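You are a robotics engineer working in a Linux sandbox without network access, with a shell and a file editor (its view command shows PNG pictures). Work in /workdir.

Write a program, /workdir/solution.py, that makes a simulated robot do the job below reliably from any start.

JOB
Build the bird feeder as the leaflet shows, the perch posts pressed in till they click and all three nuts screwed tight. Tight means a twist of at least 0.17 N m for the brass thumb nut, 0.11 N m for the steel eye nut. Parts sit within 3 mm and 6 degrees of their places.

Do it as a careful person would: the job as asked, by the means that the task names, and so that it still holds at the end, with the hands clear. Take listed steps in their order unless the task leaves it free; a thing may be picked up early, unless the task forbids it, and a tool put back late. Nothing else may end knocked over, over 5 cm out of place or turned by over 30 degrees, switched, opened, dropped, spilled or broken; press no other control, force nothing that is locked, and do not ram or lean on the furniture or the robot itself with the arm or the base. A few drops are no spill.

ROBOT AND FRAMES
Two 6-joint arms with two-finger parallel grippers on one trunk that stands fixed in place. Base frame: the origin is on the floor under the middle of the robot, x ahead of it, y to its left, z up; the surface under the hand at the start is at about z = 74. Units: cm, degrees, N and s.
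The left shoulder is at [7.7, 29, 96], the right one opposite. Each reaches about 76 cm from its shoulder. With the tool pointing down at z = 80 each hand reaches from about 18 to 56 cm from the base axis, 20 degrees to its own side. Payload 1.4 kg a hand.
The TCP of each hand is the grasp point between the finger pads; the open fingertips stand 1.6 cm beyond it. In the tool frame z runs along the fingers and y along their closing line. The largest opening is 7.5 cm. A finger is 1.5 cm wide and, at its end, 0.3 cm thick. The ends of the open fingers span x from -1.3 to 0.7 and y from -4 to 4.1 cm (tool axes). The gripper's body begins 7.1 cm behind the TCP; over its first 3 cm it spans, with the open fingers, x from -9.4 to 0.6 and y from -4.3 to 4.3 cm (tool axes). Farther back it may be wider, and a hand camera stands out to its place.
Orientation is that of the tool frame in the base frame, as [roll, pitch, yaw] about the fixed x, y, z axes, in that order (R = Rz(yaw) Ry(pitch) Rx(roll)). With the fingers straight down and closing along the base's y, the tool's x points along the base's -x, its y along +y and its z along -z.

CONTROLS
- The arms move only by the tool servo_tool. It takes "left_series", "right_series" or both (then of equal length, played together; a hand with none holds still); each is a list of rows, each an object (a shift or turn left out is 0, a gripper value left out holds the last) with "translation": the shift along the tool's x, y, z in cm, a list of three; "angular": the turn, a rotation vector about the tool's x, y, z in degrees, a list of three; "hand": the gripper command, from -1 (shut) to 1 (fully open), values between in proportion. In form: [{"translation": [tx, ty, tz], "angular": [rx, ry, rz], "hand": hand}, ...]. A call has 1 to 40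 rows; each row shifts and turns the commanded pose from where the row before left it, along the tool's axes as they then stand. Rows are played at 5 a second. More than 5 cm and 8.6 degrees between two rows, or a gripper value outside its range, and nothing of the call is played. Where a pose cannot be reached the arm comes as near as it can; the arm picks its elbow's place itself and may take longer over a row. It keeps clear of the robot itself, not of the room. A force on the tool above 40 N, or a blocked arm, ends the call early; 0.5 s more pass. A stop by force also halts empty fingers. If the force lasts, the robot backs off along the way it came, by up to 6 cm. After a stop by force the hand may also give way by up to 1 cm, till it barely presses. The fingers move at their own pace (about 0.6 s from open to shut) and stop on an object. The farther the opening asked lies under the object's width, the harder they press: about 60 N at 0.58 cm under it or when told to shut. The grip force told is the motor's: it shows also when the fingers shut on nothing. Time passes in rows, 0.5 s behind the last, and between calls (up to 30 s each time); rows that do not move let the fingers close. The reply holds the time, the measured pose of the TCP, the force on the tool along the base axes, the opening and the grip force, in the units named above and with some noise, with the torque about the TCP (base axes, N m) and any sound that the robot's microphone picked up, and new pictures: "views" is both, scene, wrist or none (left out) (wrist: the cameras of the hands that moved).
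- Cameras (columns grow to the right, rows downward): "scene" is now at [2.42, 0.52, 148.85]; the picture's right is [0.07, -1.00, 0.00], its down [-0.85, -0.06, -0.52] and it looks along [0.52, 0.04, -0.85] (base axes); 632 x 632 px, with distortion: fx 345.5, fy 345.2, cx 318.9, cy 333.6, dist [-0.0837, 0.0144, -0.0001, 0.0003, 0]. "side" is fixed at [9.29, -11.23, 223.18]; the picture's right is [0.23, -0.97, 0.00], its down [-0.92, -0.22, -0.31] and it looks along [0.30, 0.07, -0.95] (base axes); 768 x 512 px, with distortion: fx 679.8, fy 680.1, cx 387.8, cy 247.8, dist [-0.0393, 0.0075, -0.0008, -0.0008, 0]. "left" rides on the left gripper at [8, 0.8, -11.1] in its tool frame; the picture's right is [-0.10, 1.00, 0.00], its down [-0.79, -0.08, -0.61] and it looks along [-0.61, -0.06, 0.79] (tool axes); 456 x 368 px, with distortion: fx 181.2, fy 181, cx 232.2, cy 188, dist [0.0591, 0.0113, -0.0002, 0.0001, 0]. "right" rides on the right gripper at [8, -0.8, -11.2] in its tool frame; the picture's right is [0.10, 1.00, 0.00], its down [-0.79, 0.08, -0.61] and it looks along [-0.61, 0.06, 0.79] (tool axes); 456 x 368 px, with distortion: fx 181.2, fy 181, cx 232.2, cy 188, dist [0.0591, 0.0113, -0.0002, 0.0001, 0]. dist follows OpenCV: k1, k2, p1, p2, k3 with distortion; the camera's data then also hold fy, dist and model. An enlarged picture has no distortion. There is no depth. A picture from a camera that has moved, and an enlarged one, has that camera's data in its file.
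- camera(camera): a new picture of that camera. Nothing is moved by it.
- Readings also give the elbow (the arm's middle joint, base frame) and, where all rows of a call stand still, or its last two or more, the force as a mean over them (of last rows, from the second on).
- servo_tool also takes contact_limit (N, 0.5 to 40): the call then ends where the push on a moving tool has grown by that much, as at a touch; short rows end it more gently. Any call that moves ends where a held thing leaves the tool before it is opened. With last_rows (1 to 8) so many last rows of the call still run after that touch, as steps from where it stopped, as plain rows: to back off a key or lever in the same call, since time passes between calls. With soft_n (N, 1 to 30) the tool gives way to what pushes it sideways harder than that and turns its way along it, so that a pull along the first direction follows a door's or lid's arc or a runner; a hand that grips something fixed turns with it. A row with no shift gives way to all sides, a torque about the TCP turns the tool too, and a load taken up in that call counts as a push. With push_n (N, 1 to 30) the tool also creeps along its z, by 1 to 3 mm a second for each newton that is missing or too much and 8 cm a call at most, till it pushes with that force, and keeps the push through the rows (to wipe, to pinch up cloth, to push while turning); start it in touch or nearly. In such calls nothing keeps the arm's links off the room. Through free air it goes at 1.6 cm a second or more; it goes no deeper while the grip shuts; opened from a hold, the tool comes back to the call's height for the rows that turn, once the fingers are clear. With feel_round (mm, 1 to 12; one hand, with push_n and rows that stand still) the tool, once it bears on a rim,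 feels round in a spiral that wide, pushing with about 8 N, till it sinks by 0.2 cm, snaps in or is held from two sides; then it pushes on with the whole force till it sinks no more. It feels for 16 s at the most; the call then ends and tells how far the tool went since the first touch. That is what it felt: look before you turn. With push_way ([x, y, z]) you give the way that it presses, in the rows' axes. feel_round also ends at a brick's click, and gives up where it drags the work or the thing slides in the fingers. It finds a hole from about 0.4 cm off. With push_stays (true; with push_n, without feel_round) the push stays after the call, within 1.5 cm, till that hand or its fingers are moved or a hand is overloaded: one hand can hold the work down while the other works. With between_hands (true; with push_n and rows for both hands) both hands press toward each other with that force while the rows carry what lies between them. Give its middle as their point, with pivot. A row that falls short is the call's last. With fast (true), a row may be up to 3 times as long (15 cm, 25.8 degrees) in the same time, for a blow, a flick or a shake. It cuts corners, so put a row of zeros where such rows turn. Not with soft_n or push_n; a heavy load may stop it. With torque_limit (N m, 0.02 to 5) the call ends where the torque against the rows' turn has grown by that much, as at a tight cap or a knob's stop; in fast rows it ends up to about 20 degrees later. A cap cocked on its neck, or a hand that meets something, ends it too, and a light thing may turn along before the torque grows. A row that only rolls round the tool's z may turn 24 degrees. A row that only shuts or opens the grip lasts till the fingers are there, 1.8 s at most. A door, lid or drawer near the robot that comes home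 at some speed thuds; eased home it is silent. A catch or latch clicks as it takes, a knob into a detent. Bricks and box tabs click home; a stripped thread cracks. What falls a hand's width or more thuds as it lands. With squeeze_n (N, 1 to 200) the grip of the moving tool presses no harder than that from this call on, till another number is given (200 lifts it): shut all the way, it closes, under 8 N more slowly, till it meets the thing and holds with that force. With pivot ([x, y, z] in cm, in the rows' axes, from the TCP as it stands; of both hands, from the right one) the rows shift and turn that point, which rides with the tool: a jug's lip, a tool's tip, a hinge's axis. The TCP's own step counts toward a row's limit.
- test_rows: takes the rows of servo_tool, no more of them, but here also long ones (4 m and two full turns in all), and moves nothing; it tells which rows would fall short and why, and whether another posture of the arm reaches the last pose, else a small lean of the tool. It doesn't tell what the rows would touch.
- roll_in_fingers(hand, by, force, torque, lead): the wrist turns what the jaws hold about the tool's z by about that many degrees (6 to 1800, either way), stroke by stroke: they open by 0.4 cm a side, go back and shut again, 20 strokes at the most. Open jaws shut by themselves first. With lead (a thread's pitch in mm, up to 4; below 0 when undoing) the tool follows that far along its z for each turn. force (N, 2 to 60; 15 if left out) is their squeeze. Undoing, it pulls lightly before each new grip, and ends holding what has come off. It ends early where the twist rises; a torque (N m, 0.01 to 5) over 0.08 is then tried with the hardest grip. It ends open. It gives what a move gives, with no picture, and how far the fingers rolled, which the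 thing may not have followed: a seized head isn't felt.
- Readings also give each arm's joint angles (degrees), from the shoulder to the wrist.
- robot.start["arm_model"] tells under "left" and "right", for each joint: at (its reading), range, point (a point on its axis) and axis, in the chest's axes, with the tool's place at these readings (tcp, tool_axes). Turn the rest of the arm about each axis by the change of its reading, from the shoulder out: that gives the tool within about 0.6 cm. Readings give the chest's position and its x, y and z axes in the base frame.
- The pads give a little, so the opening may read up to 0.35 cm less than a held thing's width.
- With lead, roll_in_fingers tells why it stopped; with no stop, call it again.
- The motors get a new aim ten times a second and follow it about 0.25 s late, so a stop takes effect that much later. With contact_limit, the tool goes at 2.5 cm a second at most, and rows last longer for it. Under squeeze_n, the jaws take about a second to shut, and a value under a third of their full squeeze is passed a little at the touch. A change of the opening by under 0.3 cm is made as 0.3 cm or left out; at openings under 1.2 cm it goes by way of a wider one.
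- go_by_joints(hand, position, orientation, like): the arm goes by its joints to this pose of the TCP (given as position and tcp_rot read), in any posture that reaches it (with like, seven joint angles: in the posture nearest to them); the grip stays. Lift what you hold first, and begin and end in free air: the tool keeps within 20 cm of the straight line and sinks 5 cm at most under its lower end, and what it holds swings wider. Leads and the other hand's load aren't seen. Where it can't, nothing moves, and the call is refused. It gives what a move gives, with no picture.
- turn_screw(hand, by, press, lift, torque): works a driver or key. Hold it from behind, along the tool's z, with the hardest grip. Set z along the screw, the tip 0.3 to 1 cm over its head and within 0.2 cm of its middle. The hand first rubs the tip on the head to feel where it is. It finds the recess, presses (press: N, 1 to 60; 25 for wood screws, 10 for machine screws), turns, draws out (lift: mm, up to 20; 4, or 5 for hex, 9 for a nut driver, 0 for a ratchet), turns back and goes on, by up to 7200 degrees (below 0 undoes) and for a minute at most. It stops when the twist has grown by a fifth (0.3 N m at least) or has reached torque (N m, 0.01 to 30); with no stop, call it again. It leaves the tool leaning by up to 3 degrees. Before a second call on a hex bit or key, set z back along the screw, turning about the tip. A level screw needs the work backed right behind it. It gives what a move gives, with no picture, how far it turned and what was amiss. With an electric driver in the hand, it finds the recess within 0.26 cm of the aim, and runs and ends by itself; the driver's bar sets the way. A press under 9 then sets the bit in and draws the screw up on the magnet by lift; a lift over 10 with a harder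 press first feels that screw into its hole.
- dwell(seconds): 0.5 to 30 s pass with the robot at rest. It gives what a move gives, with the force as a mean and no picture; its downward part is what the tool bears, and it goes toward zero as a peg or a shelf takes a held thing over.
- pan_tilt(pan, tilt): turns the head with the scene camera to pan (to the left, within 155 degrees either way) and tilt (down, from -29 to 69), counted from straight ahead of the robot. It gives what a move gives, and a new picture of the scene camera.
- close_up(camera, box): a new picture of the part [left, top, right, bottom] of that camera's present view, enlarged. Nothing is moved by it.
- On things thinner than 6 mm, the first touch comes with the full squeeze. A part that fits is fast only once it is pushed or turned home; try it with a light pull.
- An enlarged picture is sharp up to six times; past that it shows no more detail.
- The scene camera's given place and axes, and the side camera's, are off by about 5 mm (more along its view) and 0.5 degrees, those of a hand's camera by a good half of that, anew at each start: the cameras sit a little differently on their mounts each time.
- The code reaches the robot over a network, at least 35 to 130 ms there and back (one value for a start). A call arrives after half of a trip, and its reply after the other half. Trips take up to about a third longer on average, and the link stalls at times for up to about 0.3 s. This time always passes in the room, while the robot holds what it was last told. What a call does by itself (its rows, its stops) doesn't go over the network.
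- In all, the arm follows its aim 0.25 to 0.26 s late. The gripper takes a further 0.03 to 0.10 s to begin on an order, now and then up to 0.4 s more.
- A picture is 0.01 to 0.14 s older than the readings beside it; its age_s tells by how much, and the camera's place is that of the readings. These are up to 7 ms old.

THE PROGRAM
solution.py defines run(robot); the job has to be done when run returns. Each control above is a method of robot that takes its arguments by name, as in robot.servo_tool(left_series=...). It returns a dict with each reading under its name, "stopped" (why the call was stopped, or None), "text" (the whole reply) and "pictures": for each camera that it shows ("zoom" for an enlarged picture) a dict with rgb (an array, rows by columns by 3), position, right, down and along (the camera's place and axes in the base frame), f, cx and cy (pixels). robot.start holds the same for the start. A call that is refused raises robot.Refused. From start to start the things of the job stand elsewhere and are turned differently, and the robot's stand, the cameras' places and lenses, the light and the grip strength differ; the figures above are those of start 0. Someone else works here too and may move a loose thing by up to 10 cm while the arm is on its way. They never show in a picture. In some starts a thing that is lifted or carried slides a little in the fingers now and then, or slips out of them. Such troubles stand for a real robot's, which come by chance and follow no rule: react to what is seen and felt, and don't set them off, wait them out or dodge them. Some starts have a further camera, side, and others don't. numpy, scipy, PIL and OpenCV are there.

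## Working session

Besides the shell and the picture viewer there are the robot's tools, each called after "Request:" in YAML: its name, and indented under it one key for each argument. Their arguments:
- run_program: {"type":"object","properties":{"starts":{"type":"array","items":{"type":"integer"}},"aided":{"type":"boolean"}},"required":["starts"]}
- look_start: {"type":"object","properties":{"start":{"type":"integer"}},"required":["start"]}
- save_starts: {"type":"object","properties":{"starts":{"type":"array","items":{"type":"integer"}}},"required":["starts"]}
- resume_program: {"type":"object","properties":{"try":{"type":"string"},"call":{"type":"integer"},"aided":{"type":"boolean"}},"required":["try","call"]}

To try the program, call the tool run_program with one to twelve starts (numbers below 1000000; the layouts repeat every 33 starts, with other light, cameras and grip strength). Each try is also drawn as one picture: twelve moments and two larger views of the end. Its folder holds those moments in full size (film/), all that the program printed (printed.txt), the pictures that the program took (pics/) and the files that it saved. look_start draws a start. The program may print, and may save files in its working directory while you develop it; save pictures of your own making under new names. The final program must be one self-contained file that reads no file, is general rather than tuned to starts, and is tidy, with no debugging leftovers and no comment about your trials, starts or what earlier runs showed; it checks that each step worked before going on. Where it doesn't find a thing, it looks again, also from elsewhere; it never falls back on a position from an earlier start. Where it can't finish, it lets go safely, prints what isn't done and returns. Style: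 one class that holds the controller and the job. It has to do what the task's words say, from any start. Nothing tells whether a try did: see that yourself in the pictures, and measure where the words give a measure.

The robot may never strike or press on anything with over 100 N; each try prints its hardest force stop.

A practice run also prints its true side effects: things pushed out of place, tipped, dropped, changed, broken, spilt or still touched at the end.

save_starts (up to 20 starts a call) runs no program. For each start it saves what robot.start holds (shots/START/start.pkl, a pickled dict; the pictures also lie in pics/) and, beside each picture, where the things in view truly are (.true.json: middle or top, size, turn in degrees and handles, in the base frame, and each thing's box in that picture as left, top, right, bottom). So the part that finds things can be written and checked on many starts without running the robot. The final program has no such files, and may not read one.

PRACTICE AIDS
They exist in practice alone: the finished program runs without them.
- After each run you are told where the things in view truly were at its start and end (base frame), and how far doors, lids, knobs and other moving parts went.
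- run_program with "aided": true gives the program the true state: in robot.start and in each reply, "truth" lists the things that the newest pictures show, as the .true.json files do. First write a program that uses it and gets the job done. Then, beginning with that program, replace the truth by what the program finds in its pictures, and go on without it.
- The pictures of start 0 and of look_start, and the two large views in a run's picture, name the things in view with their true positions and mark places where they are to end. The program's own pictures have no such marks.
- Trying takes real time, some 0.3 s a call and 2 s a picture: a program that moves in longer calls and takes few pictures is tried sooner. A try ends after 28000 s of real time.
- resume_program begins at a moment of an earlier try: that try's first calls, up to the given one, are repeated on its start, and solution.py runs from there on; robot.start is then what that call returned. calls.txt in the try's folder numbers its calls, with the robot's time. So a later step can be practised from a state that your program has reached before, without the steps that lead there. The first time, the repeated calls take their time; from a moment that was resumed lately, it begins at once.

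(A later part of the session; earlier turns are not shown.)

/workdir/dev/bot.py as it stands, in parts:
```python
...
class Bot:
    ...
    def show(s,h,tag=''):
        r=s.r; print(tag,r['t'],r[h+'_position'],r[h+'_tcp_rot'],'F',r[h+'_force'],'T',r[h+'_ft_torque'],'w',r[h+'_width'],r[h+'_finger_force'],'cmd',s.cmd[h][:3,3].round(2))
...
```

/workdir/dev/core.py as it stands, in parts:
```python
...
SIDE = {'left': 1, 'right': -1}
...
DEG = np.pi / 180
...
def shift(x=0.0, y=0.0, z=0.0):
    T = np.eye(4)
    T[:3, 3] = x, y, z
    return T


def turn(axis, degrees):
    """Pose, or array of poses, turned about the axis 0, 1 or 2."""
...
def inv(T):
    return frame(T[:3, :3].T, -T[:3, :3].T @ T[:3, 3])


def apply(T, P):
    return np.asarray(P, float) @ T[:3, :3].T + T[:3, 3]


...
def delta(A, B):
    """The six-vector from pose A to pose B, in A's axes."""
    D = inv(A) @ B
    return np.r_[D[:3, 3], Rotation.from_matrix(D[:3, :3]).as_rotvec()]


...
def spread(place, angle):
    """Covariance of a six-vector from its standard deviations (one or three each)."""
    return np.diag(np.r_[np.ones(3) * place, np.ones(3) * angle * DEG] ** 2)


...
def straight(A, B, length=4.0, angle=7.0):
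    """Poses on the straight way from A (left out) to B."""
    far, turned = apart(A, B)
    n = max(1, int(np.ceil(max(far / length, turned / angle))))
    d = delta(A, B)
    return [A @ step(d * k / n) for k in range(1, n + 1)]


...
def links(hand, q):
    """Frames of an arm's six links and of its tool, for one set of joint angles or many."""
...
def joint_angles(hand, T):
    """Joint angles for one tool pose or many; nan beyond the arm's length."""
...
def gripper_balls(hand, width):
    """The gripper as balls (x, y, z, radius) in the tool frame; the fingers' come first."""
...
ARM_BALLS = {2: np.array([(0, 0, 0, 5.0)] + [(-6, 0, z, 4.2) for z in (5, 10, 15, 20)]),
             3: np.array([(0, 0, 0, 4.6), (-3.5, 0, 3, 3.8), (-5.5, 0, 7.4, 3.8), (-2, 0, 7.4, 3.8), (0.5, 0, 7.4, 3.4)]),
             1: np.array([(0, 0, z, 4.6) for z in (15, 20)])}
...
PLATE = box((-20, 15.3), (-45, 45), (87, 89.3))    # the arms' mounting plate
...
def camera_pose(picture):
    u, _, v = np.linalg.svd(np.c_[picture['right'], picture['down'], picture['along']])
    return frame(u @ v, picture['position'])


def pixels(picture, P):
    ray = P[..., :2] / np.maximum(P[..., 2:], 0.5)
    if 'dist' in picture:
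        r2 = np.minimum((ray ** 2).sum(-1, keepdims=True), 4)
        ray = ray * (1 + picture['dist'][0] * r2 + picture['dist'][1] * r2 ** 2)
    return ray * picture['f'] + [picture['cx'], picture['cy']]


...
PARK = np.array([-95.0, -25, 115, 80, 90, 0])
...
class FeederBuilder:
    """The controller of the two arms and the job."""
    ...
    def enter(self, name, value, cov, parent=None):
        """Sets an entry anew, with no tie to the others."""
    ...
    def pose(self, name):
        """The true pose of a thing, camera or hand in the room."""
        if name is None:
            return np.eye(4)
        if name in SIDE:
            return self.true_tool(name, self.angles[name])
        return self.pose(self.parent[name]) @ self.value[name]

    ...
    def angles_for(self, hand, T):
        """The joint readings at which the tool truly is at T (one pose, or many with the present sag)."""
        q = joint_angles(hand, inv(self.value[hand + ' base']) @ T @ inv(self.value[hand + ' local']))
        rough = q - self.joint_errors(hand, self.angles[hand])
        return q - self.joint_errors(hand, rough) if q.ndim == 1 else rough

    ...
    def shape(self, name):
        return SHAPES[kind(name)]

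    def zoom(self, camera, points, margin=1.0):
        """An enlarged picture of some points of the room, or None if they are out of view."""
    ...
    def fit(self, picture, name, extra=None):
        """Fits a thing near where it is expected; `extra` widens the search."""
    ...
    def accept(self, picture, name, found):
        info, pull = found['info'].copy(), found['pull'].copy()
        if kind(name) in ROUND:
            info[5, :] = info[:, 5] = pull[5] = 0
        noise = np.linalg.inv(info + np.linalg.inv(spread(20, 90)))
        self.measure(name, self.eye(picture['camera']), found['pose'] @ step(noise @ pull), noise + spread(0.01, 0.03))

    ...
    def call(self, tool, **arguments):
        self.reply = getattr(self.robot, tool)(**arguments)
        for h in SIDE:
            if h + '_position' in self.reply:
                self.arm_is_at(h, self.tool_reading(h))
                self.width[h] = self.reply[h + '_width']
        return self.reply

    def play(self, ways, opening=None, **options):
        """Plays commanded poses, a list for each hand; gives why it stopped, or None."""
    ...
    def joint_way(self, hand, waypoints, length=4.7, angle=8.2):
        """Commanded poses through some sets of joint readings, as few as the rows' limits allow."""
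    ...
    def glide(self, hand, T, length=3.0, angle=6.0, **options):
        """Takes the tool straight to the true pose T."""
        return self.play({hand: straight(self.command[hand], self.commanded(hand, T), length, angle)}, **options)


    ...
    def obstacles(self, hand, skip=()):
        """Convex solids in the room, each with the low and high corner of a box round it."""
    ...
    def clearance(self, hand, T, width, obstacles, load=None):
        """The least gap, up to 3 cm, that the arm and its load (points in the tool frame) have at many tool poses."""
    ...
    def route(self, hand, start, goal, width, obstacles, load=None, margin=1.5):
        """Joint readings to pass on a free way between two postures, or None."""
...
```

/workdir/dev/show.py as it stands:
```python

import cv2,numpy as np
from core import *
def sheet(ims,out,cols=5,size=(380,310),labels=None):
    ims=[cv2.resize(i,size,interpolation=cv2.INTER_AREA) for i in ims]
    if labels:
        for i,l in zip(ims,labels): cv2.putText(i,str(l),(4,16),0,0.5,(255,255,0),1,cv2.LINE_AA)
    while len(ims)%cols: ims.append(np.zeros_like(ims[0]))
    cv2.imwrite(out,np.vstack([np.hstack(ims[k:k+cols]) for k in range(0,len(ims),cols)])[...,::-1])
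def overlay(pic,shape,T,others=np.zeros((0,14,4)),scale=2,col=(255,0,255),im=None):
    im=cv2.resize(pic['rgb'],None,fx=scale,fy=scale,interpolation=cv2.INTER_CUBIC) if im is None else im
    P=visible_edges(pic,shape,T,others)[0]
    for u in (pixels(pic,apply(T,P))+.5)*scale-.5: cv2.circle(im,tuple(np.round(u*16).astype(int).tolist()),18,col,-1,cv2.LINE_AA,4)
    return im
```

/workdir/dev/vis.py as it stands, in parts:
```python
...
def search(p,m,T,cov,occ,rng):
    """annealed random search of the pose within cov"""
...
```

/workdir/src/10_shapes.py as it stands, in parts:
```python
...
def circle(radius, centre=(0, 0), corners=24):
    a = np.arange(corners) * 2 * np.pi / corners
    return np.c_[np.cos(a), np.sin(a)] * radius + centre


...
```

View /workdir/tmp/a.png

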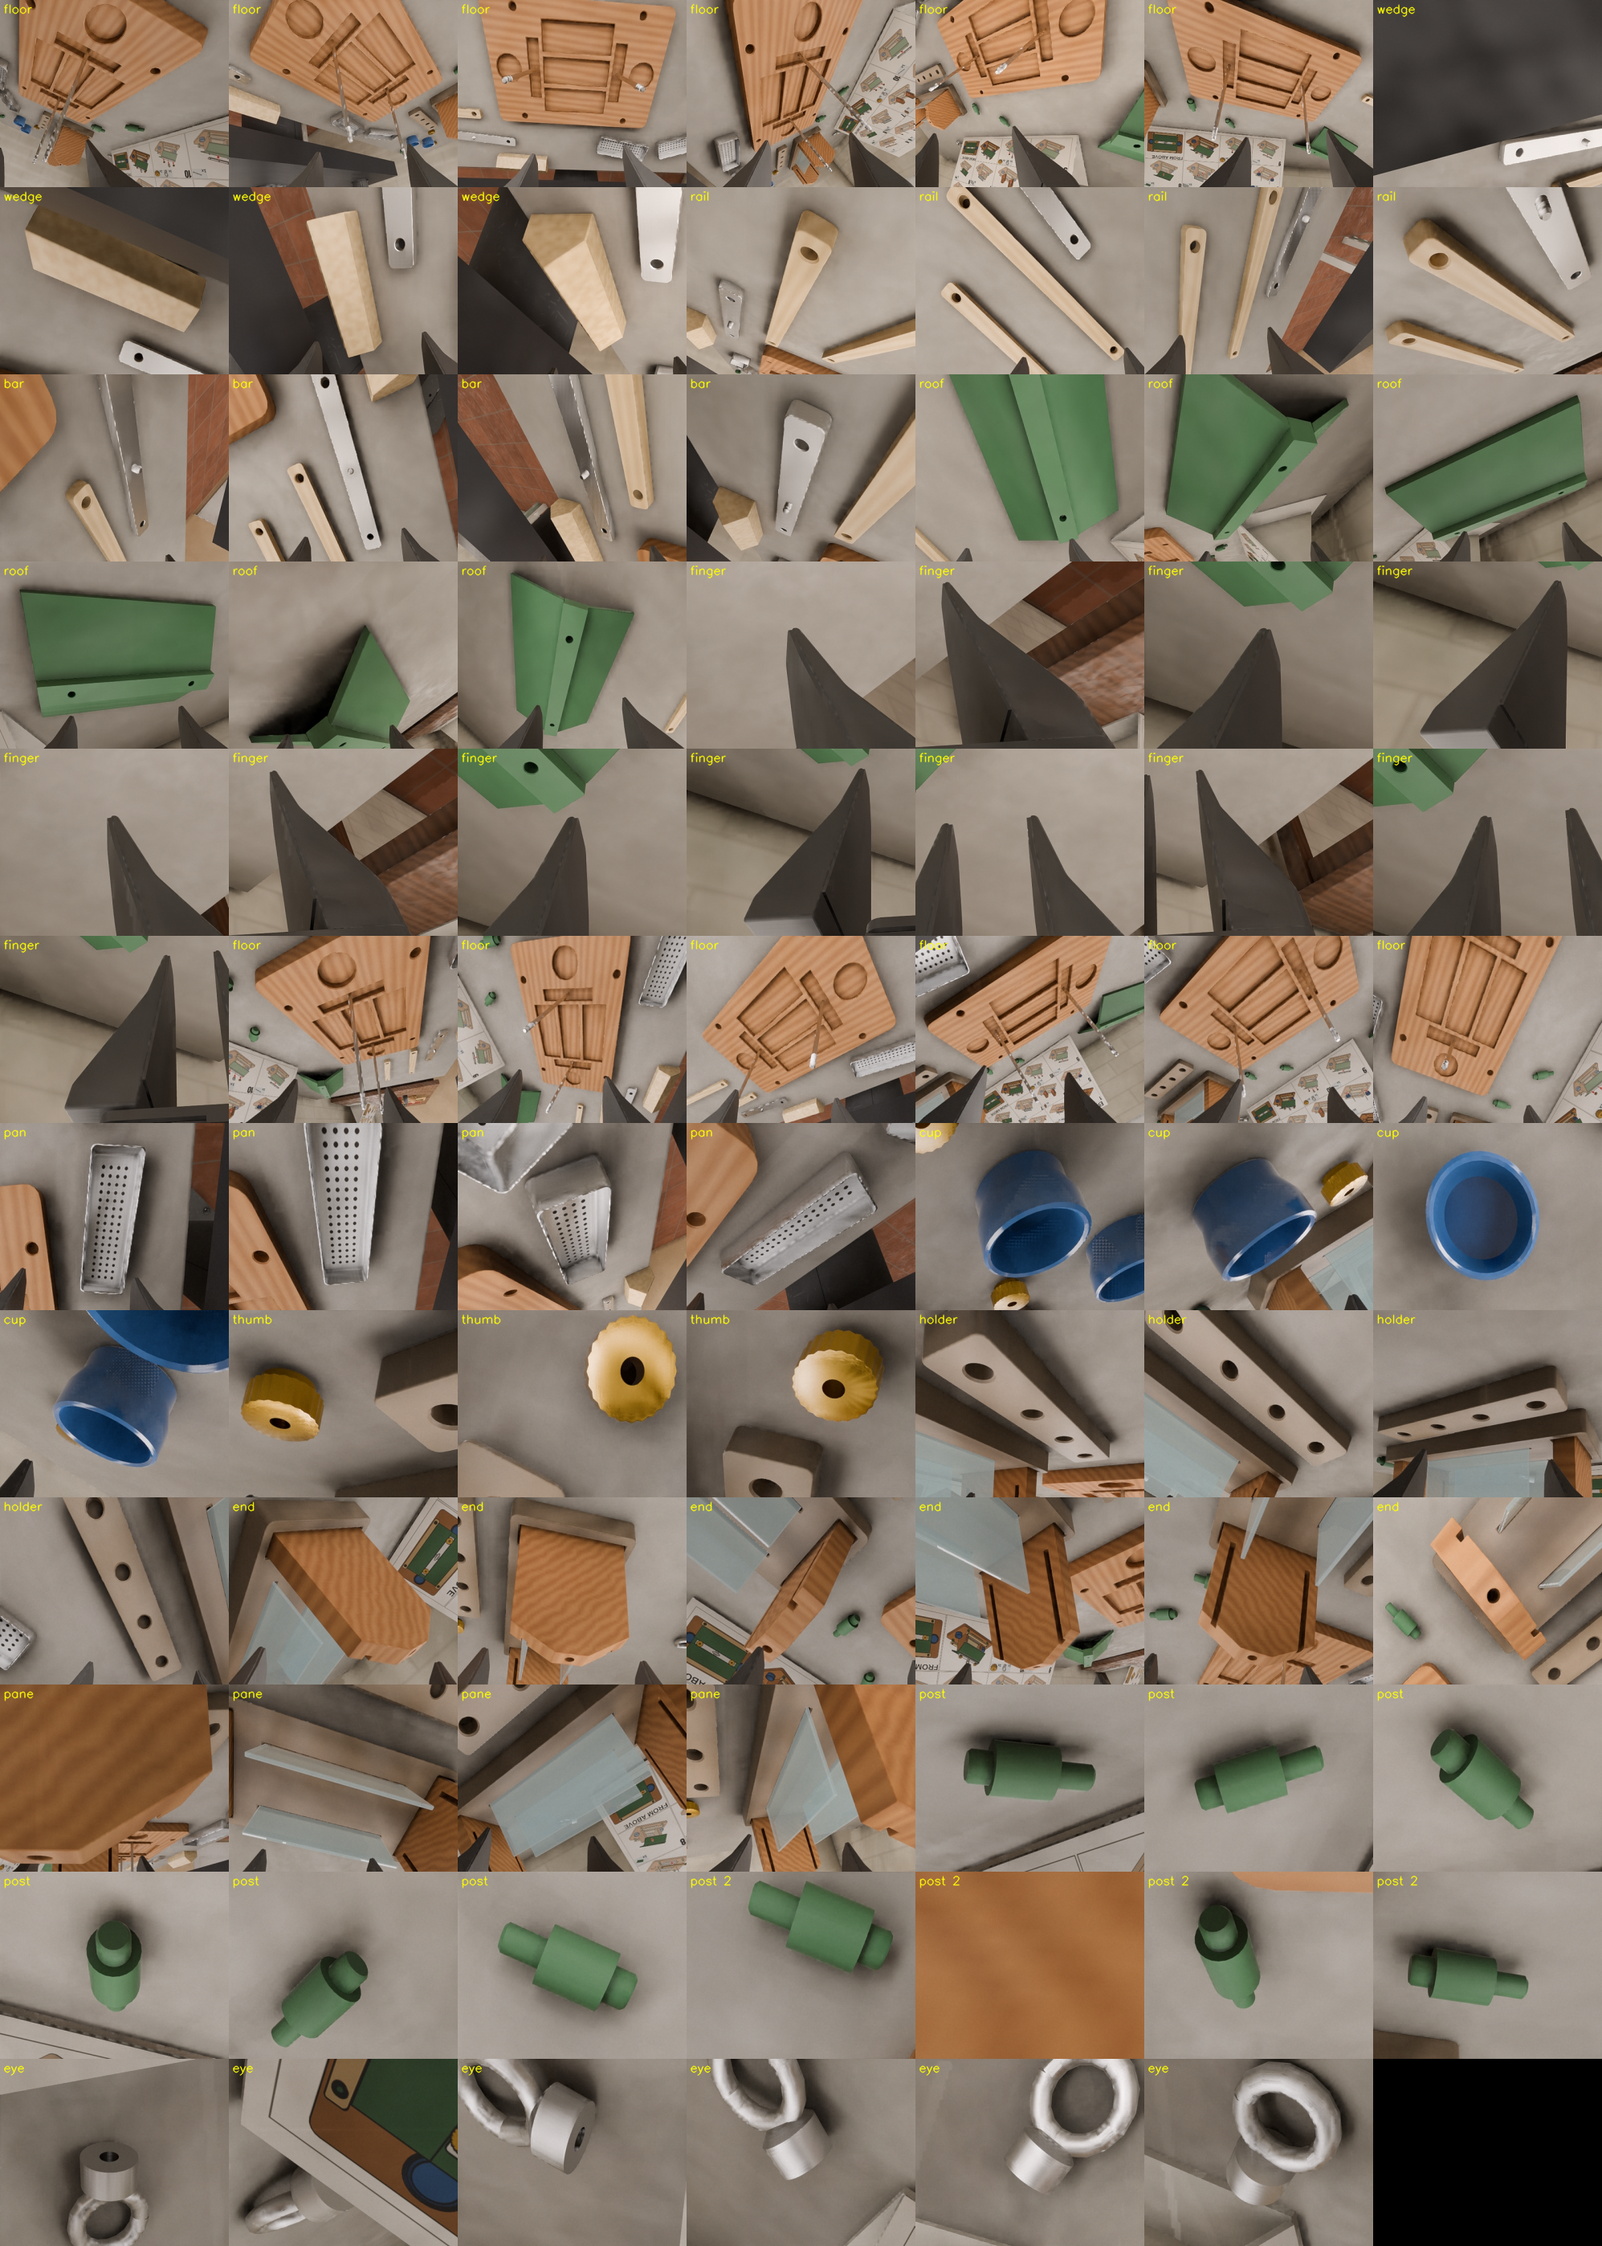

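```bash
cd /workdir && python3 - <<'EOF'
import pickle,numpy as np,sys
sys.path.insert(0,'dev')
from core import *
for s in (0,1,2):
    d=pickle.load(open(f'shots/{s}/start.pkl','rb'))
    print(s,[ (j['at'],j['range']) for j in d['arm_model']['left']['joints']] if 'joints' in d['arm_model']['left'] else d['arm_model']['left'])
L=pickle.load(open('runs/008_start1/log.pkl','rb'))
for l in L:
    c=l['pic']['camera']
    if c!='scene' and l['angles'][c][3]>70: print(c,l['tag'],l['angles'][c].round(1))
l=[l for l in L if l['tag']=='finger'][0]
print(joint_angles('left',shift(45,45,100)@turn(1,180)))
print(delta(camera_pose(l['pic']),l['eye'])*[1,1,1,57,57,57])
EOF
sed -n 60,75p runs/008_start1/calls.txt; ls runs/008_start1
```

```text
0 {'at': [29.99, 13.94, 0.0, 93.39, 72.48, 89.75, 29.8], 'range': [[-148.0, 173.0], [-88.0, 118.0], [0.0, 0.0], [2.0, 175.0], [-88.0, 88.0], [2.0, 178.0], [-118.0, 118.0]], 'point': [[6.0, 30.0, -4.09], [7.73, 29.0, 0.0], [7.73, 29.0, 0.0], [13.24, 25.82, 25.62], [35.04, 13.24, 24.05], [38.49, 11.25, 16.66], [35.07, 13.21, 13.12]], 'axis': [[0.0, 0.0, -1.0], [0.4998, 0.8662, 0.0], [0.0, 0.0, 0.0], [0.4998, 0.8662, 0.0], [0.4998, 0.8662, 0.0], [0.8662, -0.4998, 0.0033], [-0.0007, 0.0054, 1.0]], 'slides': [False, False, False, False, False, False, False], 'tcp': [30.68, 13.15, 0.02], 'tool_axes': [[-1.0, 0.0033, -0.0007], [0.0033, 1.0, -0.0054], [0.0007, -0.0054, -1.0]]}
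1 {'at': [31.83, 17.23, 0.0, 89.18, 73.12, 90.05, 31.71], 'range': [[-148.0, 173.0], [-88.0, 118.0], [0.0, 0.0], [2.0, 175.0], [-88.0, 88.0], [2.0, 178.0], [-118.0, 118.0]], 'point': [[6.0, 30.0, -4.09], [7.7, 28.94, 0.0], [7.7, 28.94, 0.0], [14.34, 24.82, 25.22], [35.75, 11.53, 24.05], [39.16, 9.42, 16.68], [35.83, 11.49, 13.12]], 'axis': [[0.0, 0.0, -1.0], [0.5274, 0.8496, 0.0], [0.0, 0.0, 0.0], [0.5274, 0.8496, 0.0], [0.5274, 0.8496, 0.0], [0.8496, -0.5273, 0.0082], [-0.0074, 0.0036, 1.0]], 'slides': [False, False, False, False, False, False, False], 'tcp': [31.53, 11.45, -0.01], 'tool_axes': [[-1.0, 0.002, -0.0074], [0.002, 1.0, -0.0036], [0.0074, -0.0036, -1.0]]}
2 {'at': [17.5, 15.42, 0.0, 91.77, 73.11, 90.22, 17.37], 'range': [[-148.0, 173.0], [-88.0, 118.0], [0.0, 0.0], [2.0, 175.0], [-88.0, 88.0], [2.0, 178.0], [-118.0, 118.0]], 'point': [[6.0, 30.0, -4.09], [7.91, 29.4, 0.0], [7.91, 29.4, 0.0], [14.6, 27.28, 25.45], [38.61, 19.71, 23.94], [42.34, 18.54, 16.52], [38.56, 19.75, 13.01]], 'axis': [[0.0, 0.0, -1.0], [0.3007, 0.9537, 0.0], [0.0, 0.0, 0.0], [0.3007, 0.9537, 0.0], [0.3007, 0.9537, 0.0], [0.9537, -0.3007, -0.0054], [0.0039, -0.0053, 1.0]], 'slides': [False, False, False, False, False, False, False], 'tcp': [34.11, 19.83, -0.07], 'tool_axes': [[-1.0, 0.0023, 0.004], [0.0023, 1.0, 0.0053], [-0.0039, 0.0053, -1.0]]}
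left floor [  17.8   27.9   76.8   79.    52.8 -111.7]
left floor [  57.    20.2   76.6   76.4   93.9 -113. ]
left rail [ -36.8   41.2   99.6   75.5   51.1 -111.1]
left rail [ -1.1  44.5  87.5  77.2 102.2 102.4]
left bar [ 21.6  50.   87.2  82.5 108.8  95.2]
left bar [ 15.1  41.8  96.3  78.4  67.2 -89.4]
left roof [  13.6   49.9   50.5   78.2   96.1 -111.7]
left roof [ 25.7  73.1  26.2  73.8 136.   62.7]
left roof [  6.5  58.2  37.4  79.3 101.6  96.6]
left finger [-8.4 51.  36.7 79.8 95.5 31.6]
left finger [-8.4 51.  36.7 79.8 95.5 31.6]
left finger [-8.4 51.  36.7 79.8 95.5 31.6]
left finger [-8.4 51.  36.7 79.8 95.5 31.6]
left finger [-8.6 50.5 37.6 80.1 95.3 31.5]
left finger [-8.6 50.5 37.6 80.1 95.3 31.5]
left finger [-8.6 50.5 37.6 80.1 95.3 31.5]
left finger [-8.6 50.5 37.6 80.1 95.3 31.5]
left finger [-8.5 50.5 37.4 80.  95.4 31.6]
left finger [-8.5 50.5 37.4 80.  95.4 31.6]
left finger [-8.5 50.5 37.4 80.  95.4 31.6]
left finger [-8.5 50.5 37.4 80.  95.4 31.6]
right floor [ 33.2  19.7  79.5  71.2  69.7 -98.2]
right floor [ 25.8  26.1  68.9  79.3  82.7 101.2]
right cup [ -48.5   41.8   86.    73.    55.8 -101.4]
right end [ 25.7  35.6  72.5  78.5 118.2 111.3]
right end [  -5.1   33.4   74.    72.4   57.1 -108.8]
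right pane [ -22.    42.7   77.    76.1   45.7 -111.6]
[-19.0703585         nan         nan         nan  90.        -19.0703585]
[ 0.35882861  0.36889447 -0.11613465  4.38604119 -0.70137787  3.08917867]
60 58.8 s servo_tool
61 58.8 s close_up
62 61.2 s servo_tool
63 61.3 s close_up
64 63.3 s servo_tool
65 63.4 s close_up
66 65.2 s servo_tool
67 65.2 s close_up
68 67.2 s servo_tool
69 67.2 s close_up
70 69.5 s servo_tool
71 69.5 s close_up
72 71.5 s servo_tool
73 72.9 s servo_tool
74 73.0 s close_up
75 73.0 s close_up
calls.txt
film
film.png
log.pkl
out.txt
pics
printed.txt
solution.py
```

```bash
cd /workdir && cp solution.py tmp/data1.py && cat > dev/aid.py <<'EOF'
from core import *
import pickle, time, json, sys
NAMES={'feeder floor':'floor','seed wedge':'wedge','steel seed pan':'pan','blue water cup':'cup','perch rail':'rail','hopper end':'end','clear hopper pane':'pane','green feeder roof':'roof','hanger bar':'bar'}
def brief(r,h): return '%.1f %s %s F%s M%s w%s f%s %s | %s'%(r['t'],r[h+'_position'],r[h+'_tcp_rot'],r[h+'_force'],r[h+'_ft_torque'],r[h+'_width'],r[h+'_finger_force'],r['stopped'],[l for l in r['text'].split('\n') if not l.startswith(('left_','right_','chest','head','t:')) and 'joints allow' not in l])
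def setup(b,start):
    b.play({h:b.joint_way(h,[PARK]) for h in SIDE})
    b.lens['scene']=b.call('pan_tilt',pan=0,tilt=58)['pictures']['scene']; b.enter('scene',camera_pose(b.lens['scene']),spread((0.5,0.5,0.9),0.5))
    for t in json.load(open('/workdir/tmp/truth20.json'))[str(start)]:
        if t['name'] in NAMES:
            n=NAMES[t['name']]; n=n+' 2' if n in b.things else n
            b.enter(n,shift(*t['centre'][:2],t['foot_top_z'][0])@turn(2,t['yaw']),spread((.05,.05,0.03),(0.05,0.05,.5))); b.things.append(n)
def look(b,cam,n,accept=True,margin=1.2):
    p=b.zoom(cam,apply(b.pose(n),b.shape(n)['corners']),margin)
    if p is None: return
    f=b.fit(p,n); print(cam,n,'score %.2f moved %.2f'%(f['score'],f['moved']),f['count'])
    if accept and f['score']>0.5: b.accept(p,n,f)
    return p
def go(b,h,q):
    way=b.route(h,b.angles[h],q,b.width[h],b.obstacles(h))
    if way is None: print('no route'); return False
    why=b.play({h:b.joint_way(h,way)})
    if why: print('STOP',why,brief(b.reply,h),np.round(way,1))
    return not why
def rows(A,way):
    out=[]
    for T in way:
        d=delta(A,T); A=T; out.append(dict(translation=d[:3].tolist(),angular=(d[3:]/DEG).tolist()))
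    return out
EOF
cat > solution.py <<'EOF'
import sys; sys.path.insert(0,'/workdir/dev')
from aid import *
def run(robot):
    sys.stdout=open('out.txt','w',buffering=1)
    b=FeederBuilder(robot); setup(b,1); look(b,'scene','floor')
    h='right'; rng=b.rng
    go(b,h,np.array([10,10,95,60,90,0.]))
    data=[]
    for k in range(260):
        while True:
            q=rng.uniform([-70,-50,70,-80,25,-115],[95,70,172,87,155,115]); T=links(h,q)[-1]
            if 75<T[2,3]<105 and T[0,3]<36 and T[0,3]>5 and T[2,2]<-0.3: break
        if k>=220: q=rng.uniform([-40,20,16,70,60,-60],[40,60,50,89,120,60])
        way=b.joint_way(h,[q],3.0,6.0)[:40]
        r=robot.test_rows(right_series=rows(b.command[h],way)); data.append((way,r['text']))
        if k<3: print(r)
    pickle.dump(data,open('self.pkl','wb'))
    F=b.pose('floor'); c=apply(F,[0,0,1.7]); s=1 if apply(F,[11.8,0,0])[1]<c[1] else -1
    c=apply(F,[11.8*s,0,1.7])
    look(b,h,'floor')
    b.play({h:[b.command[h]]*3},opening=0)
    R=turn(2,90)@turn(1,160)
    T=shift(c[0],c[1],c[2]+8)@R; print(b.angles_for(h,T),b.clearance(h,np.array([T,shift(0,0,-5)@T]),0,b.obstacles(h)))
    go(b,h,b.angles_for(h,T)); look(b,h,'floor')
    c=apply(b.pose('floor'),[11.8*s,0,1.7]); T=shift(c[0],c[1],c[2]+3)@R; b.glide(h,T); print(brief(b.reply,h)); look(b,h,'floor')
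    print(b.glide(h,shift(0,0,-3.5)@T,0.5,contact_limit=5)); print(brief(b.reply,h)); print('tips z',apply(b.pose(h),[[0.7,0,1.6],[-.8,0,1.6]])-[0,0,74],'floor z',b.pose('floor')[2,3])
    b.play({h:[b.command[h]]*3}); print(brief(b.reply,h))
    b.play({h:[shift(0,0,.4)@b.command[h]]}); print(brief(b.reply,h),b.command[h][:3,3])
    for k in range(3):
        print(b.play({h:straight(b.command[h],shift(3,1.5,0)@b.command[h],0.7)},contact_limit=20)); print(brief(b.reply,h),b.command[h][:3,3])
    b.glide(h,shift(0,0,6)@b.pose(h))
EOF
```

```text
(no output)
```

Request:
run_program:
  starts: [1]
  aided: true

```text
start 1: the program ran to its end; ended at 38 s after 277 calls; force stops 1, the hardest at 50 N; side effects: none; picture: runs/009_start1/film.png
truly, at the start (base frame, cm): feeder floor middle [37.6, 0.6, 82.5], turned -91.0 degrees; seed wedge middle [17.8, 12.9, 75.8], turned -93.0 degrees; steel seed pan middle [22.5, -10.3, 74.9], turned -100.0 degrees; blue water cup middle [30.8, -48.1, 75.5], turned 59.0 degrees; perch rail middle [29.7, 31.5, 74.5], turned -92.0 degrees; hopper end middle [47.1, -22.7, 80.8], turned -89.0 degrees; clear hopper pane middle [44.4, -33.3, 78.4], turned -89.0 degrees; steel seed pan middle [24.1, -24.0, 74.9], turned -71.0 degrees; blue water cup middle [27.8, -39.6, 75.5], turned 51.0 degrees; perch rail middle [38.3, 34.6, 74.5], turned -98.0 degrees; hopper end middle [47.4, -43.9, 80.8], turned 91.0 degrees; clear hopper pane middle [50.0, -33.3, 78.4], turned -89.0 degrees; green feeder roof middle [60.7, 27.7, 76.7], turned 68.0 degrees; hanger bar middle [24.1, 23.0, 74.8], turned -96.0 degrees; green perch post middle [56.0, -6.4, 74.8], turned 33.0 degrees; green perch post middle [19.1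, -47.4, 74.8], turned 57.0 degrees
truly, at the end (base frame, cm): feeder floor middle [38.1, 4.8, 82.5], turned -91.0 degrees; seed wedge middle [17.8, 12.9, 75.8], turned -93.0 degrees; steel seed pan middle [22.5, -10.3, 74.9], turned -100.0 degrees; blue water cup middle [30.8, -48.1, 75.5], turned 59.0 degrees; perch rail middle [29.7, 31.5, 74.5], turned -92.0 degrees; hopper end middle [47.4, -22.6, 80.8], turned -90.0 degrees; clear hopper pane middle [44.6, -33.3, 78.4], turned -90.0 degrees; steel seed pan middle [24.1, -24.0, 74.9], turned -71.0 degrees; blue water cup middle [27.8, -39.6, 75.5], turned 51.0 degrees; perch rail middle [38.3, 34.6, 74.5], turned -98.0 degrees; hopper end middle [47.4, -43.9, 80.8], turned 90.0 degrees; clear hopper pane middle [50.2, -33.2, 78.4], turned -90.0 degrees; green feeder roof middle [60.7, 27.7, 76.7], turned 68.0 degrees; hanger bar middle [24.1, 23.0, 74.8], turned -96.0 degrees; green perch post middle [56.0, -6.4, 74.8], turned 33.0 degrees; green perch post middle [19.1, -47.4, 74.8], turned 57.0 degrees
```

```bash
cd /workdir && cut -c1-600 runs/009_start1/out.txt
```

```text
scene floor score 0.84 moved 0.78 640
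{'stopped': None, 'text': 'every row is in reach', 'every row is in reach': '', 'truth': [{'name': 'feeder floor', 'centre': [37.6, 0.6, 82.5], 'size': [30.0, 19.0, 16.9], 'yaw': -91.0, 'tilt': 0, 'foot_top_z': [74.0, 90.9]}, {'name': 'seed wedge', 'centre': [17.8, 12.9, 75.8], 'size': [11.4, 3.9, 3.6], 'yaw': -93.0, 'tilt': 0, 'foot_top_z': [74.0, 77.6]}, {'name': 'steel seed pan', 'centre': [22.5, -10.3, 74.9], 'size': [11.4, 4.0, 1.8], 'yaw': -100.0, 'tilt': 0, 'foot_top_z': [74.0, 75.8]}, {'name': 'blue water cup', 'centre': [30.8, -48.1, 75.5], 'size': [4.8, 4.8, 3.0], 'yaw': 59.0, 'tilt'
{'stopped': None, 'text': "right hand would fall short: row 26, 27 (row 26: the arm would meet the robot's body; short by 0.2 cm and 5.0 degrees; no clear posture reaches the last pose from here)", 'right hand would fall short': "row 26, 27 (row 26: the arm would meet the robot's body; short by 0.2 cm and 5.0 degrees; no clear posture reaches the last pose from here)", 'truth': [{'name': 'feeder floor', 'centre': [37.6, 0.6, 82.5], 'size': [30.0, 19.0, 16.9], 'yaw': -91.0, 'tilt': 0, 'foot_top_z': [74.0, 90.9]}, {'name': 'seed wedge', 'centre': [17.8, 12.9, 75.8], 'size': [11.4, 3.9, 3.6], 'ya
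{'stopped': None, 'text': 'every row is in reach', 'every row is in reach': '', 'truth': [{'name': 'feeder floor', 'centre': [37.6, 0.6, 82.5], 'size': [30.0, 19.0, 16.9], 'yaw': -91.0, 'tilt': 0, 'foot_top_z': [74.0, 90.9]}, {'name': 'seed wedge', 'centre': [17.8, 12.9, 75.8], 'size': [11.4, 3.9, 3.6], 'yaw': -93.0, 'tilt': 0, 'foot_top_z': [74.0, 77.6]}, {'name': 'steel seed pan', 'centre': [22.5, -10.3, 74.9], 'size': [11.4, 4.0, 1.8], 'yaw': -100.0, 'tilt': 0, 'foot_top_z': [74.0, 75.8]}, {'name': 'blue water cup', 'centre': [30.8, -48.1, 75.5], 'size': [4.8, 4.8, 3.0], 'yaw': 59.0, 'tilt'
right floor score 0.83 moved 2.10 505
[ 28.60902708  20.38521904 111.98792602  34.60500065  70.30227901
 -58.94650467] [ 0.09010058 -0.75613996]
right floor score 0.84 moved 0.59 434
25.9 [37.36, -9.02, 83.73] [-178.6, 29.5, -89.6] F[-1.4, -1.3, 0.2] M[0.06, -0.01, -0.04] w0.0 f0.1 stopped in row 2 (right hand): the force on the tool passed its limit at 50 N (the readings are from after the stop); the commanded pose is now the measured one | ['stops so far: 1, the hardest at 50 N', 'stopped in row 2 (right hand): the force on the tool passed its limit at 50 N (the readings are from after the stop); the commanded pose is now the measured one']
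right floor score 0.38 moved 0.36 481
stopped in row 15 (right hand): the force on the tool changed by as much as was asked; the commanded pose now lies on the row's line, as far along as the tool got
29.5 [36.96, -10.44, 77.82] [-178.7, 23.9, -89.7] F[0.9, -0.4, -0.3] M[0.0, 0.02, -0.02] w0.0 f0.0 stopped in row 15 (right hand): the force on the tool changed by as much as was asked; the commanded pose now lies on the row's line, as far along as the tool got | ['stops so far: 1, the hardest at 50 N', "stopped in row 15 (right hand): the force on the tool changed by as much as was asked; the commanded pose now lies on the row's line, as far along as the tool got"]
tips z [[ 37.67240299 -11.26298885   1.44591665]
 [ 37.67079814  -9.85590583   1.96564237]] floor z 74.00086997790463
30.6 [37.06, -10.39, 77.87] [-178.6, 24.0, -89.6] F[-0.5, 1.3, 0.9] M[0.03, 0.01, 0.0] w0.0 f0.1 None | ['stops so far: 1, the hardest at 50 N']
31.4 [37.03, -10.4, 78.17] [-178.7, 23.9, -89.7] F[-0.2, 0.5, -0.5] M[-0.01, 0.0, 0.0] w0.0 f0.0 None | ['stops so far: 1, the hardest at 50 N'] [ 36.96 -10.44  78.22]
None
33.3 [39.79, -9.27, 78.17] [-179.4, 23.4, -89.6] F[-0.8, -1.2, 0.0] M[0.11, 0.04, 0.01] w0.0 f0.4 None | ['stops so far: 1, the hardest at 50 N'] [39.96 -8.94 78.22]
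None
35.2 [42.45, -8.16, 78.19] [179.5, 22.2, -92.1] F[-3.3, -1.1, 2.4] M[-0.32, -0.18, -0.28] w0.0 f0.1 None | ['stops so far: 1, the hardest at 50 N'] [42.96 -7.44 78.22]
None
37.1 [46.16, -6.19, 78.27] [-178.3, 23.5, -89.8] F[-0.9, -1.0, 0.8] M[-0.03, -0.05, -0.02] w0.0 f0.0 None | ['stops so far: 1, the hardest at 50 N'] [45.96 -5.94 78.22]
```

```bash
cd /workdir
cat > tmp/t.py <<'EOF'
import sys; sys.path.insert(0,'dev')
from core import *
import pickle,re,collections
D=pickle.load(open('runs/009_start1/self.pkl','rb'))
h='right'
def parts(T):
    q=joint_angles(h,T); F=links(h,q)
    out={}
    G=gripper_balls(h,7.5)
    for n,(A,B) in {'finger':(T,G[:-55]),'carr':(T,G[-55:-16]),'mot':(T,G[-16:-11]),'cam':(T,G[-11:]),'l2':(F[2],ARM_BALLS[2]),'l3':(F[3],ARM_BALLS[3])}.items():
        P=apply(A,B[:,:3]); r=B[:,3]
        d=np.maximum(PLATE.min(0)-P,P-PLATE.max(0)); pl=np.linalg.norm(np.maximum(d,0),axis=1)+np.minimum(d.max(1),0)-r
        out[n+'/plate']=pl.min()
        if n!='l2':
            d=np.c_[np.hypot(P[:,0]-6,P[:,1]+30)-5,np.abs(P[:,2]-94.5)-5.5]; out[n+'/base']=(np.linalg.norm(np.maximum(d,0),axis=1)+np.minimum(d.max(1),0)-r).min()
            L=apply(inv(F[1]),P); out[n+'/upper']=(np.linalg.norm(L-np.c_[0*r,0*r,np.clip(L[:,2],0,26.4)],axis=1)-4.6-r).min()
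        if n not in('l2','l3'):
            L=apply(inv(F[2]),P); out[n+'/fore']=(np.linalg.norm(L-np.c_[0*r-6,0*r,np.clip(L[:,2],0,22)],axis=1)-4.2-r).min()
    return q,out
why=collections.Counter(); good=[]
for way,t in D:
    m=re.search(r'\(row (\d+): ([^;]*);',t)
    n=len(way) if not m else int(m[1])-1
    for T in way[:n]: good.append(parts(T))
    if m:
        why[m[2]]+=1; q,o=parts(way[n]); k=sorted(o,key=o.get)[:2]
        print(m[2][:28],q.round().astype(int),way[n][:3,3].round().astype(int),[(x,round(float(o[x]),1)) for x in k])
print(why)
for k in good[0][1]: print(k,np.sort([g[1][k] for g in good])[:5].round(1))
Q=np.array([g[0] for g in good]); print(Q.min(0),Q.max(0))
EOF
python3 tmp/t.py | cut -c1-150 | awk 'NR%2==0 || NR>95'
```

```text
the arm would meet the robot [ 48  18 117  59  64 -55] [ 19 -10  85] [('finger/plate', -0.6), ('carr/plate', 2.9)]
the arm would meet the robot [ 60  49  97 -10  61  42] [23 21 80] [('cam/plate', 2.0), ('mot/fore', 4.6)]
the arm would meet the robot [ 72  42 109 -17  96 -74] [28 18 80] [('l3/plate', 1.0), ('mot/plate', 1.7)]
the arm would meet the robot [-22  26 140  42  48 -76] [ 22 -27  78] [('carr/plate', 2.6), ('finger/plate', 3.3)]
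the arm would meet the robot [-47  19 170 -33  64  40] [ 26 -37  75] [('l3/plate', -2.1), ('mot/plate', -0.1)]
the arm would meet the robot [ 39  17 136  55 108  -2] [ 18 -27  84] [('carr/plate', -0.6), ('finger/plate', -0.5)]
the arm would meet the robot [ 58  10 131  44 105  40] [ 19 -12  83] [('carr/plate', -0.4), ('finger/plate', 0.2)]
the arm would meet the robot [ 54 -27 150  62 119 -92] [ 23 -27  91] [('carr/upper', -0.8), ('carr/base', 0.6)]
the arm would meet the robot [ 34  -7 136  75 109  18] [ 15 -29  92] [('cam/upper', -2.1), ('finger/plate', -0.9)]
the arm would meet the robot [-29   2 158  21  70  54] [ 23 -29  80] [('carr/plate', 0.7), ('finger/plate', 2.7)]
the arm would meet the robot [ -7  28 131  58 124  77] [ 19 -37  80] [('finger/plate', 2.0), ('carr/plate', 3.2)]
the arm would meet the robot [  9  -8 146  48  75  74] [ 20 -19  86] [('finger/plate', 0.3), ('carr/plate', 1.5)]
the arm would meet the robot [ -6  24 140  46  69  74] [ 20 -22  80] [('finger/plate', 1.6), ('carr/plate', 2.0)]
the arm would meet the robot [ 45 -33 153  55  72 -66] [ 14 -20  87] [('finger/plate', -1.5), ('carr/upper', -0.2)]
the arm would meet the robot [-37  32 131  45  85 -45] [ 17 -40  77] [('cam/plate', 0.1), ('carr/plate', 3.1)]
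the arm would meet the robot [ 55  15 137  23  99  20] [ 20 -12  78] [('cam/plate', -1.9), ('carr/plate', 1.3)]
the arm would meet the robot [-39  37 112  74  85 -25] [ 18 -41  84] [('finger/plate', 3.0), ('mot/fore', 3.3)]
the arm would meet the robot [-29 -37 141  49 123  25] [ 18 -45  95] [('cam/upper', -0.3), ('cam/base', 0.4)]
the arm would meet the robot [ 45  36 108  48  37  14] [17  1 86] [('finger/plate', -0.6), ('mot/fore', 3.4)]
the arm would meet the robot [ 40 -24 161  29 154  70] [ 26 -30  88] [('cam/plate', -0.5), ('carr/plate', 2.9)]
the arm would meet the robot [ 27  26 139  38  87 -35] [ 18 -25  77] [('carr/plate', 1.4), ('cam/plate', 3.0)]
the arm would meet the robot [ 37  13 132  55  94 -30] [ 20 -23  84] [('finger/plate', 0.8), ('carr/plate', 1.8)]
the arm would meet the robot [ 67  37 130  29 132 -46] [ 27 -15  78] [('l3/plate', -2.4), ('mot/plate', -0.4)]
the arm would meet the robot [ 74 -13 144  43 136  18] [ 21 -17  90] [('cam/upper', -0.8), ('finger/plate', -0.3)]
the arm would meet the robot [-55  21 130  62  64 -68] [ 17 -40  83] [('finger/plate', 0.3), ('carr/plate', 0.4)]
the arm would meet the robot [-29 -41 141  70  97  24] [ 15 -35  93] [('cam/upper', -1.1), ('cam/base', 1.6)]
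the arm would meet the robot [ 18  43 166 -27 147 -64] [ 22 -42  78] [('l3/plate', -0.6), ('cam/plate', 1.4)]
the arm would meet the robot [  4   3 153  37  59  18] [ 15 -19  83] [('carr/plate', -0.8), ('cam/upper', -0.3)]
the arm would meet the robot [-16  35 130  53 127  26] [ 16 -42  81] [('cam/plate', 1.5), ('finger/plate', 1.6)]
the arm would meet the robot [  8  -7 140  78  72  69] [ 13 -20  92] [('carr/upper', -0.4), ('finger/upper', -0.3)]
the arm would meet the robot [ 16  -3 161  17  81  52] [ 18 -20  78] [('cam/plate', -0.2), ('carr/plate', 1.0)]
the arm would meet the robot [  7  34 128  63  41 -86] [ 19 -19  81] [('finger/plate', 2.3), ('mot/fore', 3.1)]
the arm would meet the robot [ 83  43  83   1 121  82] [19 31 91] [('finger/plate', -0.0), ('carr/plate', 0.4)]
the arm would meet the robot [ 79  45  81  28 102 -69] [23 20 84] [('carr/plate', -2.2), ('finger/plate', -0.2)]
the arm would meet the robot [ 45  24 144   4 134  47] [ 29 -20  76] [('mot/fore', 4.3), ('l3/plate', 4.5)]
the arm would meet the robot [ 50  11 148 -12  63  67] [17  1 83] [('carr/plate', 1.1), ('cam/plate', 1.7)]
the arm would meet the robot [ 66   3 145  -2  87  53] [15  2 84] [('finger/plate', -1.7), ('carr/plate', -1.2)]
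the arm would meet the robot [ 53  41 135 -46  76  95] [27 10 78] [('cam/plate', -0.9), ('l3/plate', 2.9)]
the arm would meet the robot [ 74  29 110  43 126 -68] [28 -2 86] [('carr/plate', -0.8), ('mot/plate', 0.8)]
the arm would meet the other [ 89  38  78  50 128  28] [16 14 89] [('finger/plate', -1.4), ('carr/plate', 2.4)]
the arm would meet the robot [ 58   0 135  70  88 -36] [ 13 -23  89] [('finger/plate', -1.1), ('finger/base', 1.9)]
finger/plate [-1.7 -1.4 -1.4 -1.3 -1.3]
finger/upper [-0.3  0.3  0.5  0.7  0.7]
carr/plate [-1.6 -1.3 -1.  -0.8 -0.6]
carr/upper [-0.3  0.2  0.2  0.3  0.3]
mot/plate [0.8 0.9 1.4 1.7 1.8]
mot/upper [0.8 1.1 2.3 3.3 3.5]
cam/plate [-2.3 -1.6 -1.6 -1.4 -1.4]
cam/base [0.5 1.1 1.1 1.6 1.7]
cam/upper [-0.5 -0.3  0.3  0.3  0.4]
cam/fore [3.9 3.9 4.  4.1 4.2]
l2/plate [4.9 6.  6.1 6.3 6.4]
l3/plate [-0.9 -0.9 -0.2 -0.   0.6]
l3/base [0.9 1.  1.3 1.4 1.6]
l3/upper [-0.1  0.2  0.3  0.4  0.7]
[ -69.74450104  -47.76897748   17.74367444  -72.0956536    25.42918513
 -113.93531004] [ 94.57365803  67.09707933 171.87857926  88.4600911  154.61556736
 113.53708106]
```

```bash
cd /workdir && cat > tmp/t.py <<'EOF'
import sys; sys.path.insert(0,'dev')
from core import *
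import pickle,re,collections
from scipy.optimize import minimize
D=pickle.load(open('runs/009_start1/self.pkl','rb'))
h='right'
def balls(T):
    q=joint_angles(h,T); F=links(h,q); G=gripper_balls(h,7.5)
    P=np.vstack([apply(T,G[:,:3]),apply(F[3],ARM_BALLS[3][:,:3])]); r=np.r_[G[:,3],ARM_BALLS[3][:,3]]
    L=apply(inv(F[1]),P[:-5]); up=(np.linalg.norm(L-np.c_[0*L[:,:2],np.clip(L[:,2],0,26.4)],axis=1)-4.6-r[:-5]).min()
    return P,r,up,q
S=[]
for way,t in D:
    m=re.search(r'\(row (\d+): ([^;]*);',t)
    n=len(way) if not m else int(m[1])-1
    if m and 'body' not in m[2]: print(m[2],joint_angles(h,way[n]).round()); continue
    S.append((*balls(way[n-1]),0))
    if m: S.append((*balls(way[n]),1))
P=np.array([s[0] for s in S]); r=S[0][1]; up=np.array([s[2] for s in S]); y=np.array([s[4] for s in S])
def gap(p):
    d=np.maximum([-30,-p[3],p[1]]-P,P-[p[0],p[3],p[2]]); g=(np.linalg.norm(np.maximum(d,0),axis=2)+np.minimum(d.max(2),0)-r)
    return g
def loss(p):
    g=np.minimum(gap(p).min(1)-p[4],up-p[5]); return np.logaddexp(0,np.where(y,g,-g)*2).sum()
p=minimize(loss,[15,85,89,45,1,0],method='Nelder-Mead',options=dict(maxiter=1500)).x; print(p.round(1),loss(p))
G=gap(p); g=np.minimum(G.min(1)-p[4],up-p[5])
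for k in np.argsort(-g*y)[:10]: j=G[k].argmin(); print('bad',g[k].round(1),j,P[k,j].round(1),S[k][3].round())
for k in np.argsort(g*(1-y))[:6]: j=G[k].argmin(); print('good',g[k].round(1),j,P[k,j].round(1),S[k][3].round())
print(len(r))
EOF
python3 tmp/t.py
```

```text
the arm would meet the other arm [ 89.  38.  78.  50. 128.  28.]
[14.9 76.1 84.9 42.7  1.2 -0. ] 59.72060154131571
bad 2.8 47 [17.  26.2 89.2] [ 83.  43.  83.   1. 121.  82.]
bad 0.7 81 [ 15.3 -16.5  88. ] [ 64.  11. 138.  44. 131. -81.]
bad 0.6 5 [ 16.4 -22.4  86.2] [ 58.   0. 135.  70.  88. -36.]
bad 0.4 81 [ 15.5 -14.8  87.6] [ 56. -12. 155.  16. 112. -83.]
bad 0.3 81 [ 15.5 -10.8  87.6] [ 71.  13. 132.  49. 139. -47.]
bad 0.1 67 [ 17.5 -30.9  80.4] [-24.  36. 141.  32.  64.  43.]
bad 0.1 0 [ 16.4 -22.4  83.2] [ 37.  13. 132.  55.  94. -30.]
bad 0.0 0 [ 16.3 -24.2  84.9] [ -2.  17. 132.  62.  80. -10.]
bad 7.3 127 [25.   2.2 81.8] [49. 49. 94.  5. 76. 29.]
bad 1.0 127 [ 16.7 -26.5  88.3] [ 27. -32. 163.   8.  55. -21.]
good -0.8 111 [ 16.5 -35.1  79. ] [ 17.  41. 162. -22. 144. -61.]
good -0.7 127 [ 15.1 -20.9  87. ] [ 38. -22. 156.  31. 150.  65.]
good -0.5 2 [ 16.1 -24.5  89.1] [ 31.  -5. 131.  73. 107.  16.]
good -0.3 4 [ 14.6 -22.5  85.9] [ 44. -11. 141.  56.  93. -44.]
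good -0.3 4 [ 17.7 -19.6  93. ] [-13. -10. 139.  82.  64.  44.]
good -0.3 1 [ 13.9 -37.8  93. ] [-25. -36. 136.  69.  96.  22.]
133
```

```bash
cd /workdir && python3 - <<'EOF'
import json,pickle,sys
sys.path.insert(0,'dev')
from show import *
T=json.load(open('tmp/truth20.json'))
for s,l in T.items():
    print(s,[(t['name'].split()[-1],t['centre'][0],t['centre'][1],t['yaw']) for t in l if t['centre'][0]<24])
L=pickle.load(open('runs/008_start1/log.pkl','rb'))
H=[l for l in L if l['pic']['camera']!='scene']
ims=[]
for k in (1,7,9,12,16,36,39,45):
    l=H[k]; p=l['pic']; im=p['rgb'].copy(); im=(255*(im/255.)**0.55).astype(np.uint8); V=inv(l['eye'])
    for z,c in((86.2,(255,0,0)),(82,(0,255,0)),(78,(0,0,255))):
        P=apply(V,[[16.3,y,z] for y in np.arange(-45,45,1.5)]); P=P[P[:,2]>2]
        for u in pixels(p,P): cv2.circle(im,(int(u[0]),int(u[1])),2,c,-1)
    ims.append(im)
sheet(ims,'tmp/a.png',4,(456,373))
EOF
```

```text
0 []
1 [('wedge', 17.8, 12.9, -93.0), ('pan', 22.5, -10.3, -100.0), ('post', 19.1, -47.4, 57.0)]
2 []
3 [('wedge', 22.9, 6.6, -92.0), ('pan', 20.8, -8.9, -94.0), ('pan', 20.4, -22.9, -81.0), ('cup', 21.2, -36.3, 123.0), ('rail', 19.9, 28.1, 89.0)]
4 []
5 []
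6 []
7 [('wedge', 20.6, 12.2, 81.0), ('pan', 21.5, -1.7, -97.0), ('cup', 19.8, -38.2, 131.0), ('bar', 19.9, 34.7, -80.0)]
8 []
9 []
10 [('pan', 23.5, -3.4, -100.0), ('post', 20.1, -34.7, -177.0)]
11 []
12 []
13 [('cup', 22.4, -43.1, -142.0), ('post', 22.3, -32.2, 59.0)]
14 []
15 []
16 []
17 [('post', 21.8, -5.5, 30.0)]
18 [('post', 22.6, -33.8, -100.0)]
19 []
```

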